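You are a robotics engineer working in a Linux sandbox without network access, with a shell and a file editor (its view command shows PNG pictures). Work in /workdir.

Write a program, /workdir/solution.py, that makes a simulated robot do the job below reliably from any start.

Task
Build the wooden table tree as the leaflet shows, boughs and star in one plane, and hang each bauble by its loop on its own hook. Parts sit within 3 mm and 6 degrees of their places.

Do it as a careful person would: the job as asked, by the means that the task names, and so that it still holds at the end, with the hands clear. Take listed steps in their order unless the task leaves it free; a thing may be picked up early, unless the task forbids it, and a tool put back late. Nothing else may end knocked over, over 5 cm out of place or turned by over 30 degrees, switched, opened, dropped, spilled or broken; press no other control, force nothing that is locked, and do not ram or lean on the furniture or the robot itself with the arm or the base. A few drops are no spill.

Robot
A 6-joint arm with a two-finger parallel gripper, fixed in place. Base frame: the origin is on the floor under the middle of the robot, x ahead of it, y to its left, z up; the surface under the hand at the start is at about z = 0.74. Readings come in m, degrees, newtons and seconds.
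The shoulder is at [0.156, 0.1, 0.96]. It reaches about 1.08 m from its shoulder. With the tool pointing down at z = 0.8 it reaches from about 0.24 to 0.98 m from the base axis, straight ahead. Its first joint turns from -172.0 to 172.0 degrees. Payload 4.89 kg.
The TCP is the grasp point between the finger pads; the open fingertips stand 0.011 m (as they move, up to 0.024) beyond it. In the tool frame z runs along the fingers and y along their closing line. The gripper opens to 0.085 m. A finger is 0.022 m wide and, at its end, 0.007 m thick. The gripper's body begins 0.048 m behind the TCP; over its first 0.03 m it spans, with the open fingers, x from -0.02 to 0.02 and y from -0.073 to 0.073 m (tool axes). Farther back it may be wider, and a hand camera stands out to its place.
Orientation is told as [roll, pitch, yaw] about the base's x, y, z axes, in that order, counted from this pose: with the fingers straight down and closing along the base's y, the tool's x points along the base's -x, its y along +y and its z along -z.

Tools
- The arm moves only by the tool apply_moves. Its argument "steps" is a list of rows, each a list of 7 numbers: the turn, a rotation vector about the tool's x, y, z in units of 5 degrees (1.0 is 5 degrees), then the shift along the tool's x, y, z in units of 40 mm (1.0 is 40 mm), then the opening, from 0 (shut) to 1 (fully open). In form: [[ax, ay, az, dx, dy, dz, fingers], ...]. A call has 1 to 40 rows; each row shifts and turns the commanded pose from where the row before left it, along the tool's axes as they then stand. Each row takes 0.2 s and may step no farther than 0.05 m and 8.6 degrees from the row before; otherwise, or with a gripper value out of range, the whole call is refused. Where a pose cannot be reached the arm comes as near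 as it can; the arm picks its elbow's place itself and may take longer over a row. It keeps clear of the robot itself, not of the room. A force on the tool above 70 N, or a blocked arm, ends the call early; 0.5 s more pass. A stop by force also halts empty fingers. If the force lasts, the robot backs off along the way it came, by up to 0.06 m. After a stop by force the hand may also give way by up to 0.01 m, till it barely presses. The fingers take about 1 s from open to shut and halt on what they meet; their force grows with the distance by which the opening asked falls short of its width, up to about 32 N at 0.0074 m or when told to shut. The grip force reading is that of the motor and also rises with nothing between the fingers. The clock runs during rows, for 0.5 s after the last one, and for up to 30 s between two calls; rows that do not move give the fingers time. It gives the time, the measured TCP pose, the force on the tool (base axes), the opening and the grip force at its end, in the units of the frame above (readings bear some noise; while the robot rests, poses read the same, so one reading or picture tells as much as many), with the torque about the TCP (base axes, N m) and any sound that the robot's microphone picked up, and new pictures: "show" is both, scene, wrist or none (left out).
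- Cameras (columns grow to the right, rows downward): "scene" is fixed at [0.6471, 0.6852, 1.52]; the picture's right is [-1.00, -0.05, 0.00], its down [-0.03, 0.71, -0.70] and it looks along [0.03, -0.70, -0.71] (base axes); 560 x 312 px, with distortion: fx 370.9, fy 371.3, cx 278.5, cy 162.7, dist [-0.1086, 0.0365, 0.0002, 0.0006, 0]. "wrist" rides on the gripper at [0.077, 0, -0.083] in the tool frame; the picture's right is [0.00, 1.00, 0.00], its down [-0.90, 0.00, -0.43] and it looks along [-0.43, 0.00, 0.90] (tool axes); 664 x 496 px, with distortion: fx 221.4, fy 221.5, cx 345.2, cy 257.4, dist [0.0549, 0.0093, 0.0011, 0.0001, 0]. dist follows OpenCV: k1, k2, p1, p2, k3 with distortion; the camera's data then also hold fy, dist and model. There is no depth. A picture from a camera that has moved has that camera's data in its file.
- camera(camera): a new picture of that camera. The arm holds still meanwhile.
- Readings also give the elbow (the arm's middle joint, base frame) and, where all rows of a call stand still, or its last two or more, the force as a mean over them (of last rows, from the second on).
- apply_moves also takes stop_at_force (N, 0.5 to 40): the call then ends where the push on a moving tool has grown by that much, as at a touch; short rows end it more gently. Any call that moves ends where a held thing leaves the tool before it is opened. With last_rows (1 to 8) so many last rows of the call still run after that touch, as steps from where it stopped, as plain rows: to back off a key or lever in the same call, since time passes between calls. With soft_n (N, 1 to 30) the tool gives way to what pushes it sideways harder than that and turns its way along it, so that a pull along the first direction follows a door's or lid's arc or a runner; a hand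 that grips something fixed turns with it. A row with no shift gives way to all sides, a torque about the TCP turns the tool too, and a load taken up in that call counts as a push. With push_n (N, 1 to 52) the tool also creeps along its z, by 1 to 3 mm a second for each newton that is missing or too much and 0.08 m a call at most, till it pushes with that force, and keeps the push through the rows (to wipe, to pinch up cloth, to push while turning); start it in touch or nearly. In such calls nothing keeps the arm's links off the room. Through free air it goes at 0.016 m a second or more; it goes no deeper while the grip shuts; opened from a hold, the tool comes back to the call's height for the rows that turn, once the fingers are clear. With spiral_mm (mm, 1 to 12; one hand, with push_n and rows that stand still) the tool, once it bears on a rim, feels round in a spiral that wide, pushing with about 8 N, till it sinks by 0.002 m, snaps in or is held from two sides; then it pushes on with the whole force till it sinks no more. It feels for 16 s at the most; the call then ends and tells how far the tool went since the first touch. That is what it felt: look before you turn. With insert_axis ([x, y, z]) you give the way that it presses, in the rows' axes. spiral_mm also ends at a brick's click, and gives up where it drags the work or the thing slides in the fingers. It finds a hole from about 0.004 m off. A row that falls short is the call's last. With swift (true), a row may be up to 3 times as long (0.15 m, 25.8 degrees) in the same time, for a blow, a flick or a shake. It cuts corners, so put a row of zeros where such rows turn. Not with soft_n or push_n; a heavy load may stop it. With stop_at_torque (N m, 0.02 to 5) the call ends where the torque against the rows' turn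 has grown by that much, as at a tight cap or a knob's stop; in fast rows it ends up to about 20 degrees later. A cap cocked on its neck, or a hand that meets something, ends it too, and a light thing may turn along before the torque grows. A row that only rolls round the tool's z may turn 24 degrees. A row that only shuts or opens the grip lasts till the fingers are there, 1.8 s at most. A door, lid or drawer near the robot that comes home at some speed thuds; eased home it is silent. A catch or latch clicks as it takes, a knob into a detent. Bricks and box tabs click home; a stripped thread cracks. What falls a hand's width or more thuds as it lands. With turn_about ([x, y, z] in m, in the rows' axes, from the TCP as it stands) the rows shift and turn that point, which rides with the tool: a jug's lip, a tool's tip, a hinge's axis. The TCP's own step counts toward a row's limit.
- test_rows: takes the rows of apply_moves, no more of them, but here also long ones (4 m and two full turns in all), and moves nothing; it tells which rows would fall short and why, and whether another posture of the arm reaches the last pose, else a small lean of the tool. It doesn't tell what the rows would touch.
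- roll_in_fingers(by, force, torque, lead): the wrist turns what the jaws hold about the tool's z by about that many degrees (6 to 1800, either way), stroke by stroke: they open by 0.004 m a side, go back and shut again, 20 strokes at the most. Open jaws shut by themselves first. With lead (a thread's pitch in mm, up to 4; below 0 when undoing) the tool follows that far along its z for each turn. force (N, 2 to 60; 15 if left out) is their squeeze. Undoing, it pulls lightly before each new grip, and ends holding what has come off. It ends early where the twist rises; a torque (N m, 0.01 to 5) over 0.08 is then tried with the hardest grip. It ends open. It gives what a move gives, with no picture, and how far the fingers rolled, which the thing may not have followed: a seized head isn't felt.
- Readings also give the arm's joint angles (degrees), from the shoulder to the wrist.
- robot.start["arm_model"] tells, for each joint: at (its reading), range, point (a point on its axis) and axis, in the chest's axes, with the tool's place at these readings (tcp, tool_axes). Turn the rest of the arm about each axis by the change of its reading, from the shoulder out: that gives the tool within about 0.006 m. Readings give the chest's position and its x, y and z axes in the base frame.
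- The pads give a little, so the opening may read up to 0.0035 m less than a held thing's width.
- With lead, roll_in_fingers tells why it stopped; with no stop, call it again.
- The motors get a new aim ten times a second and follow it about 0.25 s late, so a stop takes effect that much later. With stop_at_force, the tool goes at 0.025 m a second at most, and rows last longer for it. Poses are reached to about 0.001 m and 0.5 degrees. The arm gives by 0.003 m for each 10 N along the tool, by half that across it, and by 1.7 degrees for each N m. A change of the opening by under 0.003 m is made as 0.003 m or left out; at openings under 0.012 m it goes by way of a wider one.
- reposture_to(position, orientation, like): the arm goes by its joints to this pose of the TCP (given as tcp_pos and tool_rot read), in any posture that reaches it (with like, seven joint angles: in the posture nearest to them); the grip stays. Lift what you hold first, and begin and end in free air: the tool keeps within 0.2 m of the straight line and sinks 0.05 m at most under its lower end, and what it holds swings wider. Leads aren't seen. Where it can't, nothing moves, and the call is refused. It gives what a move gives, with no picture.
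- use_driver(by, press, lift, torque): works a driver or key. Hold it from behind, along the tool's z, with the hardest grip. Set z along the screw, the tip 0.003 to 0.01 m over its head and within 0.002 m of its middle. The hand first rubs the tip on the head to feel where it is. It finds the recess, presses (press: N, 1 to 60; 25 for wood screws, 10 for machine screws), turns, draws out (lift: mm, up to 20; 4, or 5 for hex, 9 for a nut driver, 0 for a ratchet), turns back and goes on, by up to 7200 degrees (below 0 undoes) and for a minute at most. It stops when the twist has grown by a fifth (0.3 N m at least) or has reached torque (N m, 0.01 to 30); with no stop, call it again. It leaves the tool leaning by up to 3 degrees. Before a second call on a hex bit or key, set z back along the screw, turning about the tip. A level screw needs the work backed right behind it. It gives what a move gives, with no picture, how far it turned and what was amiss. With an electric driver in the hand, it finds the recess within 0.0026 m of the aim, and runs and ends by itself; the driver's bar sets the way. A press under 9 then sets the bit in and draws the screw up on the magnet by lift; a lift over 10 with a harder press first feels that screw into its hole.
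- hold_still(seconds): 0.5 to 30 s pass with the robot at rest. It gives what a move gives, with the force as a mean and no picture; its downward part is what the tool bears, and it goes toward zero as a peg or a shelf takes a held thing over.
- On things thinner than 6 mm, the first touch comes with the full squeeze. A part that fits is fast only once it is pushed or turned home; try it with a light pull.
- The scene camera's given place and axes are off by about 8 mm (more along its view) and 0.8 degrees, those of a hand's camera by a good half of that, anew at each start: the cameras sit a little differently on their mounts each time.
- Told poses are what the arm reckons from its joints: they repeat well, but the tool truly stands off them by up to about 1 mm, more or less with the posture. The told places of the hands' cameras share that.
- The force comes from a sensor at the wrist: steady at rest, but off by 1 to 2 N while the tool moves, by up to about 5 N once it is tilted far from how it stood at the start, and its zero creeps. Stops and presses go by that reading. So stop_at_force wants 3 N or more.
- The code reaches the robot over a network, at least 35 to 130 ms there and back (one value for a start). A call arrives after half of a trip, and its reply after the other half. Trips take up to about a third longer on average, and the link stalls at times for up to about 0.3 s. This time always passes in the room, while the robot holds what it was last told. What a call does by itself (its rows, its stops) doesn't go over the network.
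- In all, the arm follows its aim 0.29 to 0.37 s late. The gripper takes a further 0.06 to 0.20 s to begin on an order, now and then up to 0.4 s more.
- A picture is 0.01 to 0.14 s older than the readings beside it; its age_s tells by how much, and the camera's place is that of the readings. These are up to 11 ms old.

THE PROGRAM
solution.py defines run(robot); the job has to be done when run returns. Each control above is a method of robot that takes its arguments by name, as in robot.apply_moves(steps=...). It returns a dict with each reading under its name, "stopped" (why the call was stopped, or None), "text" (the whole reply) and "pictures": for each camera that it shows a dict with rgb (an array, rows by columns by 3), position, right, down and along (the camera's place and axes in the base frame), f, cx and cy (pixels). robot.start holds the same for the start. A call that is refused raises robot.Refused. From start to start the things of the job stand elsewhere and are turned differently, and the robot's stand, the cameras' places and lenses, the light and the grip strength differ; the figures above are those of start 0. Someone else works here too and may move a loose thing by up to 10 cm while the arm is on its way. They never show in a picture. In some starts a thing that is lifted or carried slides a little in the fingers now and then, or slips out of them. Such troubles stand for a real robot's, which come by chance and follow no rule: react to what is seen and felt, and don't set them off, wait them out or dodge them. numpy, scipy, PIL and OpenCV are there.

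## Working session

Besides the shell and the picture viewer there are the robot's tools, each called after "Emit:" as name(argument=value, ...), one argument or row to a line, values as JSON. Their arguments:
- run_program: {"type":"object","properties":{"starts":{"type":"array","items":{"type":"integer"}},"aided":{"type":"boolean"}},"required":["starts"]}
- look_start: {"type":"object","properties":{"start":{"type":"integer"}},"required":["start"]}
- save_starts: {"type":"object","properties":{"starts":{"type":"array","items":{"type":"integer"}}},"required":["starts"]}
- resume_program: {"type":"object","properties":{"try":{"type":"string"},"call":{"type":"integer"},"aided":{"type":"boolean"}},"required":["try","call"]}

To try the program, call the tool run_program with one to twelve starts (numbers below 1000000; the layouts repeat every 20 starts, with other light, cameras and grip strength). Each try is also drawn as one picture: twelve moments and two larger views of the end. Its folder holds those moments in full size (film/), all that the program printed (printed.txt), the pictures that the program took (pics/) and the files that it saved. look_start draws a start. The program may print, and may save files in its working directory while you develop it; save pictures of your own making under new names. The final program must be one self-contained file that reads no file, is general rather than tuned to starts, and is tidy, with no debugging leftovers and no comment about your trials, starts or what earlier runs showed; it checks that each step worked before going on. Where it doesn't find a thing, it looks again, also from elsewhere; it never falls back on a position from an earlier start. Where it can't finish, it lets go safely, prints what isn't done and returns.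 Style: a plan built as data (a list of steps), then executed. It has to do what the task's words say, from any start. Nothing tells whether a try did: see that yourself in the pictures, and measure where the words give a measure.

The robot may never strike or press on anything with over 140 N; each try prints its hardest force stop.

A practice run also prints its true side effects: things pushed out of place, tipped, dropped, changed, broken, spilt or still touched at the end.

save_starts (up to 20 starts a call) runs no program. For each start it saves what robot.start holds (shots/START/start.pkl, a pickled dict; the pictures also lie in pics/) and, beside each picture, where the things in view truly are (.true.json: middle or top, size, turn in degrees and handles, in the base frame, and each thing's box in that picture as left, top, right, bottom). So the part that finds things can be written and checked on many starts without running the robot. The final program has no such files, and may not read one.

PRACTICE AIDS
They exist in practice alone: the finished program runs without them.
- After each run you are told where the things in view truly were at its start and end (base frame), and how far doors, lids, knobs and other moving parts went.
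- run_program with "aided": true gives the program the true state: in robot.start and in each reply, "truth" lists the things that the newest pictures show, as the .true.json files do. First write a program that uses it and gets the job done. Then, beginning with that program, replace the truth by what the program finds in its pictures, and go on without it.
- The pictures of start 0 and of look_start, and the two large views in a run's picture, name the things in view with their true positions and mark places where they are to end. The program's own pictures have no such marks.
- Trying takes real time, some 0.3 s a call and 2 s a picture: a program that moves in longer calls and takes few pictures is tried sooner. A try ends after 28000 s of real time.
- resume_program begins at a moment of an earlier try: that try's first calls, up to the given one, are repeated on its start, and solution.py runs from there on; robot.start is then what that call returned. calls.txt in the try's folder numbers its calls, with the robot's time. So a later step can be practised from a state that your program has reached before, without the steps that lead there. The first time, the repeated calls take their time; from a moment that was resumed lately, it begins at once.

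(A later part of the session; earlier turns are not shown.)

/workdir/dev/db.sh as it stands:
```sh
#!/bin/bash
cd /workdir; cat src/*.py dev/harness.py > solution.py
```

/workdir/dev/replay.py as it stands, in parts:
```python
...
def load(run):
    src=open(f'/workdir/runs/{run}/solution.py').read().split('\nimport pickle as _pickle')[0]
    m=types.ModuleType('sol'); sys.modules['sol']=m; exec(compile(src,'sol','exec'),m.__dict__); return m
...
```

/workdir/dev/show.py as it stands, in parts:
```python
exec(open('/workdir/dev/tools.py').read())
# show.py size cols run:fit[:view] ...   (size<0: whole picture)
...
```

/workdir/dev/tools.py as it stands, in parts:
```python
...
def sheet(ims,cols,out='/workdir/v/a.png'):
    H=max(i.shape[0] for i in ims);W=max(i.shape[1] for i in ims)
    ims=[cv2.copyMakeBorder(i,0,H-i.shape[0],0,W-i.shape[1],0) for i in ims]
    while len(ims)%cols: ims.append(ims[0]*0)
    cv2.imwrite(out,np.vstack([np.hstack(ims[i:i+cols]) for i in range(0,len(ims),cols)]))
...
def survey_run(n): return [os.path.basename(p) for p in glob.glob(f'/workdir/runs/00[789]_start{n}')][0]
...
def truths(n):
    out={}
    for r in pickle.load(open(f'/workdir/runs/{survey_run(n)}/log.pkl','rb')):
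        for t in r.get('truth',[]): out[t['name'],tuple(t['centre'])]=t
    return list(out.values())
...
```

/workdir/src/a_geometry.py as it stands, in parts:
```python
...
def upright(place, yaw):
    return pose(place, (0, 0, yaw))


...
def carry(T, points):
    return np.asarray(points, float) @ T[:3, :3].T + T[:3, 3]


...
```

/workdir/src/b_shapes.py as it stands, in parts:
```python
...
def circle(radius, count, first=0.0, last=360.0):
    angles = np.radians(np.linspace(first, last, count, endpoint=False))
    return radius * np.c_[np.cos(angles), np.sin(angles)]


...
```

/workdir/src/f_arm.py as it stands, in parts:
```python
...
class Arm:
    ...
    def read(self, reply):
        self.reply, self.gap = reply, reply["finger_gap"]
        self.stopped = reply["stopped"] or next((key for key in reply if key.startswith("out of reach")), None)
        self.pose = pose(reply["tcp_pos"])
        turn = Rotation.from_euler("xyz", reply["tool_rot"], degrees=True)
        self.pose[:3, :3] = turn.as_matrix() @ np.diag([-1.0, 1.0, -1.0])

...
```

```bash
cd /workdir && for n in 14 15 16 17; do echo == $n; grep -A12 -E "^fail" runs/018_start$n/trace.txt | grep -E "^fail|Error|Trouble" | cut -c1-160; done; python3 - <<'E'
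import pickle
for n in (14,15,16,17):
    D=pickle.load(open(f'/workdir/runs/018_start{n}/drops.pkl','rb'))
    print(n,[(d['part'],d['views']) for d in D])
L=pickle.load(open('/workdir/runs/018_start14/log.pkl','rb'))
for t in L[-1]['truth']: print(t)
E
```

```text
== 14
fail trunk Traceback (most recent call last):
fail long bough Traceback (most recent call last):
fail medium bough Traceback (most recent call last):
fail short bough Traceback (most recent call last):
fail star Traceback (most recent call last):
fail blue bauble 1 Traceback (most recent call last):
== 15
fail trunk Traceback (most recent call last):
fail long bough Traceback (most recent call last):
fail medium bough Traceback (most recent call last):
fail short bough Traceback (most recent call last):
fail star Traceback (most recent call last):
fail blue bauble 1 Traceback (most recent call last):
== 16
fail trunk Traceback (most recent call last):
fail long bough Traceback (most recent call last):
fail medium bough Traceback (most recent call last):
fail short bough Traceback (most recent call last):
fail star Traceback (most recent call last):
fail red bauble 1 Traceback (most recent call last):
== 17
fail trunk Traceback (most recent call last):
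fail long bough Traceback (most recent call last):
fail short bough Traceback (most recent call last):
    raise Trouble(f"the {name} would not be picked up")
<run_path>.Trouble: the short bough would not be picked up
fail star Traceback (most recent call last):
fail red bauble 1 Traceback (most recent call last):
fail silver bauble 1 Traceback (most recent call last):
14 [('red bauble 1', [46, 47, 48]), ('silver bauble 1', [57, 58, 59])]
15 [('red bauble 1', [46, 47, 48]), ('silver bauble 1', [57, 58, 59])]
16 [('silver bauble 1', [51, 52, 53]), ('blue bauble 1', [62, 63, 64])]
17 [('medium bough', [31, 32, 33]), ('blue bauble 1', [77, 78, 79])]
{'name': 'round tree foot', 'centre': [0.586, -0.226, 0.758], 'size': [0.17, 0.17, 0.036], 'yaw': -111.0, 'tilt': 0, 'foot_top_z': [0.74, 0.776]}
{'name': 'stepped tree trunk', 'centre': [0.899, 0.049, 0.776], 'size': [0.02, 0.02, 0.266], 'yaw': 48.0, 'tilt': 92, 'foot_top_z': [0.762, 0.791]}
{'name': 'tree star', 'centre': [0.397, -0.367, 0.773], 'size': [0.057, 0.014, 0.073], 'yaw': -131.0, 'tilt': 90, 'foot_top_z': [0.766, 0.78]}
{'name': 'long fir bough', 'centre': [0.813, 0.121, 0.752], 'size': [0.273, 0.024, 0.034], 'yaw': -41.0, 'tilt': 90, 'foot_top_z': [0.74, 0.764]}
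{'name': 'looped red bauble', 'centre': [0.467, -0.268, 0.75], 'size': [0.028, 0.028, 0.047], 'yaw': -40.0, 'tilt': 114, 'foot_top_z': [0.725, 0.775]}
{'name': 'looped red bauble', 'centre': [0.28, -0.284, 0.785], 'size': [0.028, 0.028, 0.047], 'yaw': -134.0, 'tilt': 0, 'foot_top_z': [0.762, 0.809]}
{'name': 'medium fir bough', 'centre': [0.722, 0.089, 0.757], 'size': [0.209, 0.024, 0.034], 'yaw': 113.0, 'tilt': 0, 'foot_top_z': [0.74, 0.774]}
{'name': 'looped silver bauble', 'centre': [0.393, 0.253, 0.011], 'size': [0.028, 0.028, 0.047], 'yaw': 80.0, 'tilt': 106, 'foot_top_z': [-0.013, 0.036]}
{'name': 'looped silver bauble', 'centre': [0.32, -0.323, 0.785], 'size': [0.028, 0.028, 0.047], 'yaw': -134.0, 'tilt': 0, 'foot_top_z': [0.762, 0.809]}
{'name': 'short fir bough', 'centre': [0.693, -0.039, 0.752], 'size': [0.145, 0.024, 0.034], 'yaw': -40.0, 'tilt': 90, 'foot_top_z': [0.74, 0.764]}
{'name': 'looped blue bauble', 'centre': [0.402, -0.32, 0.836], 'size': [0.028, 0.028, 0.047], 'yaw': -147.0, 'tilt': 6, 'foot_top_z': [0.81, 0.861]}
{'name': 'looped blue bauble', 'centre': [0.36, -0.363, 0.785], 'size': [0.028, 0.028, 0.047], 'yaw': -137.0, 'tilt': 1, 'foot_top_z': [0.761, 0.809]}
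{'name': 'dimpled bauble board', 'centre': [0.362, -0.322, 0.753], 'size': [0.116, 0.25, 0.026], 'yaw': -134.0, 'tilt': 0, 'foot_top_z': [0.74, 0.766]}
{'name': 'tree leaflet', 'centre': [0.761, -0.397, 0.873], 'size': [0.42, 0.193, 0.265], 'yaw': -135.0, 'tilt': 0, 'foot_top_z': [0.74, 1.005]}
```

```bash
cd /workdir && grep -A30 -E "^fail" runs/018_start14/trace.txt | head -40 | cut -c1-200; for n in 14 15 16 17; do echo == $n; grep -E "Error|Trouble|Refused" runs/018_start$n/trace.txt | cut -c1-200; done
```

```text
fail trunk Traceback (most recent call last):
  File "solution.py", line 1470, in _x
    a.go(*P[1:k:3],P[k],stride=.06); T=a.pose@job.load[1]; a.fingers(0.05); job.load=None; a.move(rest=5)
    ~~~~^^^^^^^^^^^^^^^^^^^^^^^^^^^
  File "solution.py", line 852, in go
    if not self.move(*stops, **options):
           ~~~~~~~~~^^^^^^^^^^^^^^^^^^^
  File "solution.py", line 845, in move
    self.read(self.robot.apply_moves(steps=rows[first:first + 40], **options))
              ~~~~~~~~~~~~~~~~~~~~~~^^^^^^^^^^^^^^^^^^^^^^^^^^^^^^^^^^^^^^^^^
  File "solution.py", line 1396, in call
    r=f(**kw); s.n+=1
           ~~~~~~~~~~~~^^
Refused: row 3 steps farther than a row can; nothing moved

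== take long bough after #17
  way long bough cost 0.08 n2 lean 30 grip [-12.28   0.    29.28] att [0. 0. 0.] 0.0s
    #18 t=71.5 14r {'show': 'wrist'} [856.4 175.5 818. ] F[0.7, 0.0, -0.7] gap 0.0445   
    #19 t=73.0 4r {'show': 'wrist'} [831.2 137.6 819.5] F[1.0, -0.2, -1.2] gap 0.0445   
  fit3 long bough v2 sup 0.85 moved [-0.29 -0.35 -0.05] [0.   0.   0.09] doubt [0.25 0.07 0.12 0.   0.   0.05] -> [840.9  130.67 739.95] yaw -33.83 up [0. 0.]
    #20 t=77.0 15r {'stop_at_force': 3.5, 'show': 'wrist'} [830.7 137.3 768.9] F[0.7, -0.5, -0.3] gap 0.0445   
  fit4 long bough v1 sup 0.76 moved [0.29 0.14 0.02] [ 0.    0.   -0.12] doubt [0.06 0.08 0.1  0.   0.   0.06] -> [841.22 130.63 739.96] yaw -33.95 up [0. 0.]
  fit5 long bough v3 sup 0.80 moved [ 0.32  0.06 -0.04] [0.   0.   0.06] doubt [0.05 0.06 0.07 0.   0.   0.04] -> [841.21 130.54 739.91] yaw -33.77 up [0. 0.]
    #21 t=79.0 2r  [830.7 137.3 769. ] F[0.9, -0.2, -0.6] gap 0.024   
    #22 t=80.9 6r  [830.7 137.5 819.2] F[0.9, -0.3, -2.0] gap 0.024   
fail long bough Traceback (most recent call last):
  File "solution.py", line 1470, in _x
    a.go(*P[1:k:3],P[k],stride=.06); T=a.pose@job.load[1]; a.fingers(0.05); job.load=None; a.move(rest=5)
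    ~~~~^^^^^^^^^^^^^^^^^^^^^^^^^^^
  File "solution.py", line 852, in go
    if not self.move(*stops, **options):
           ~~~~~~~~~^^^^^^^^^^^^^^^^^^^
  File "solution.py", line 845, in move
    self.read(self.robot.apply_moves(steps=rows[first:first + 40], **options))
              ~~~~~~~~~~~~~~~~~~~~~~^^^^^^^^^^^^^^^^^^^^^^^^^^^^^^^^^^^^^^^^^
  File "solution.py", line 1396, in call
== 14
Refused: row 3 steps farther than a row can; nothing moved
Refused: row 3 steps farther than a row can; nothing moved
Refused: row 3 steps farther than a row can; nothing moved
Refused: row 3 steps farther than a row can; nothing moved
Refused: row 3 steps farther than a row can; nothing moved
Refused: row 5 steps farther than a row can; nothing moved
== 15
Refused: row 3 steps farther than a row can; nothing moved
Refused: row 3 steps farther than a row can; nothing moved
Refused: row 3 steps farther than a row can; nothing moved
Refused: row 3 steps farther than a row can; nothing moved
Refused: row 3 steps farther than a row can; nothing moved
Refused: row 5 steps farther than a row can; nothing moved
== 16
Refused: row 3 steps farther than a row can; nothing moved
Refused: row 3 steps farther than a row can; nothing moved
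Refused: row 3 steps farther than a row can; nothing moved
Refused: row 3 steps farther than a row can; nothing moved
Refused: row 3 steps farther than a row can; nothing moved
Refused: row 5 steps farther than a row can; nothing moved
== 17
Refused: row 3 steps farther than a row can; nothing moved
Refused: row 3 steps farther than a row can; nothing moved
    raise Trouble(f"the {name} would not be picked up")
<run_path>.Trouble: the short bough would not be picked up
Refused: row 3 steps farther than a row can; nothing moved
Refused: row 5 steps farther than a row can; nothing moved
Refused: row 5 steps farther than a row can; nothing moved
```

```bash
cd /workdir
cat > /tmp/lay.py <<'E'
exec(open('/workdir/dev/tools.py').read())
ims=[]
for n in range(20):
    im=np.full((330,300,3),255,np.uint8); s=250
    P=lambda x,y:(int(150-y*s),int(310-x*s))
    cv2.circle(im,P(0.06,0),8,(0,0,0),1)
    seen=set()
    for t in truths(n):
        k=(t['name'],round(t['centre'][0],1),round(t['centre'][1],1))
        if 'bauble' in t['name'] and 'board' not in t['name'] or 'star' in t['name']: continue
        job=any(w in t['name'] for w in ('tree','bough','board','trunk'))
        c=np.array(t['centre']); T=upright(c,t['yaw']); a,b,h=np.array(t['size'])/2
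        pts=carry(T,[(a,b,0),(-a,b,0),(-a,-b,0),(a,-b,0)])
        col=(0,150,0) if 'bough' in t['name'] else (150,100,0) if job else (0,0,255)
        cv2.polylines(im,[np.array([P(*p[:2]) for p in pts])],True,col,1)
        if not job and k not in seen: seen.add(k); cv2.putText(im,f"{t['name'].split()[-1][:6]}{2000*h:.0f}",P(*c[:2]),0,0.33,(0,0,200),1)
    cv2.putText(im,str(n),(5,15),0,0.5,(0,0,0),1); cv2.rectangle(im,(0,0),(299,329),(0,0,0),1); ims.append(im)
sheet(ims,5)
E
python3 /tmp/lay.py
```

```text
(no output)
```

View /workdir/v/a.png

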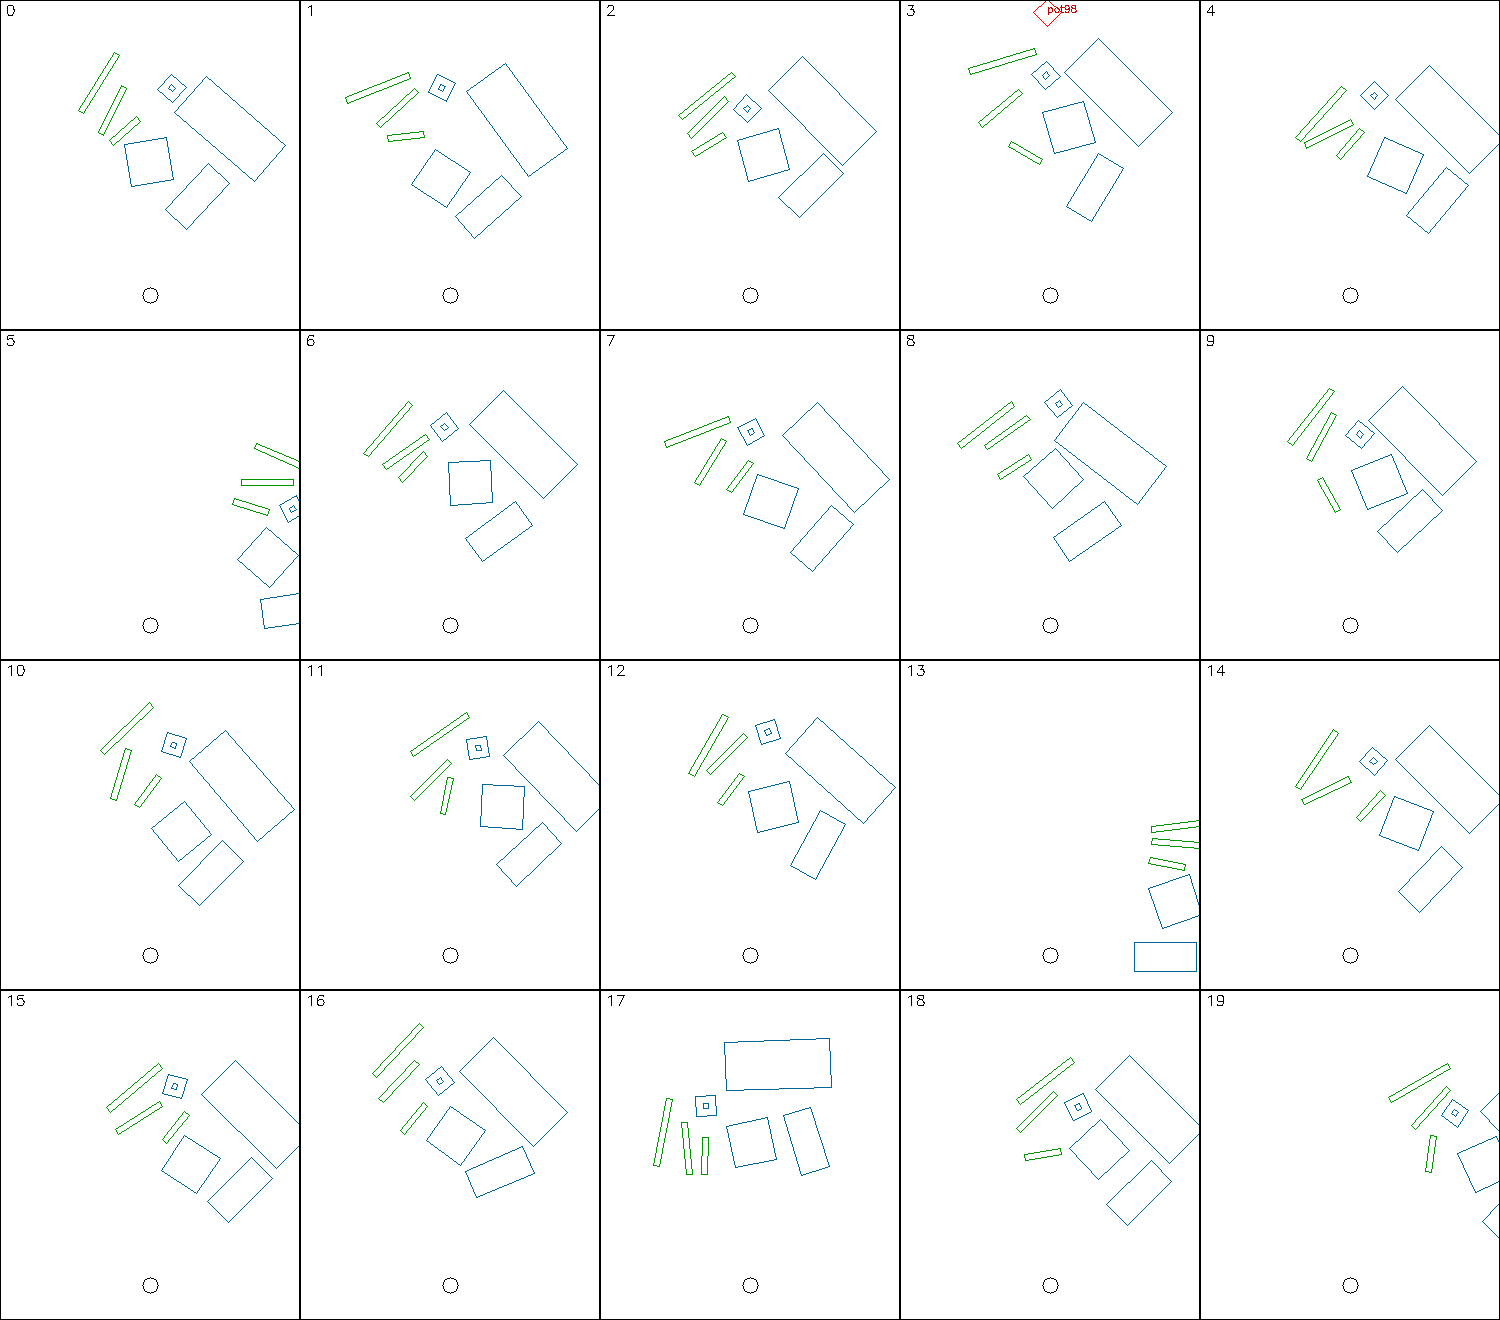

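```bash
cd /workdir && cat > /tmp/sc.py <<'E'
exec(open('/workdir/dev/tools.py').read())
ims=[]
for n in (1,3,5,6,8,10,13,14,15,16,17,19):
    im=cv2.imread(glob.glob(f'/workdir/runs/{survey_run(n)}/pics/000_scene.png')[0]); cv2.putText(im,str(n),(5,15),0,0.6,(0,255,255),2); ims.append(im)
sheet(ims,3)
E
python3 /tmp/sc.py
```

```text
(no output)
```

View /workdir/v/a.png

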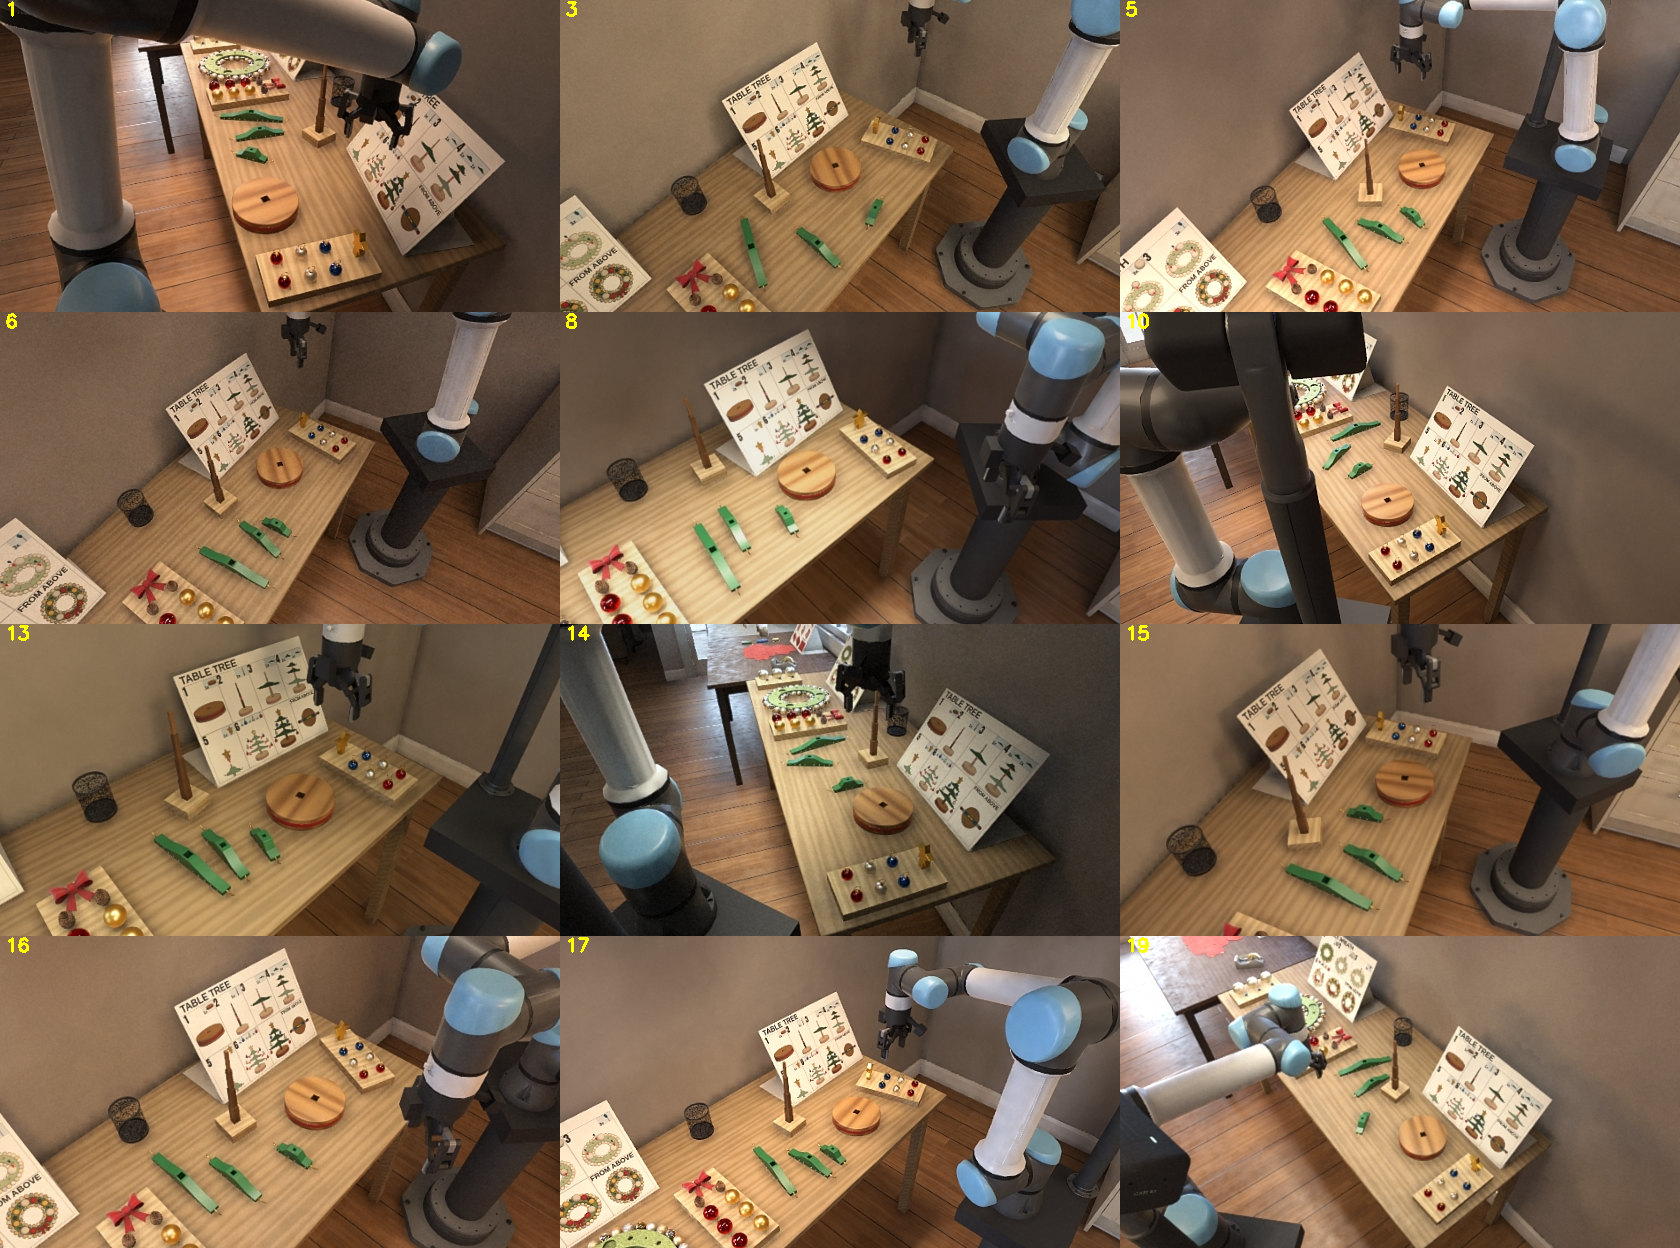

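```bash
cd /workdir && dev/db.sh && python3 -c "import ast;ast.parse(open('solution.py').read())" && mkdir -p backup && cat src/*.py > backup/v2.py
```

```text
(no output)
```

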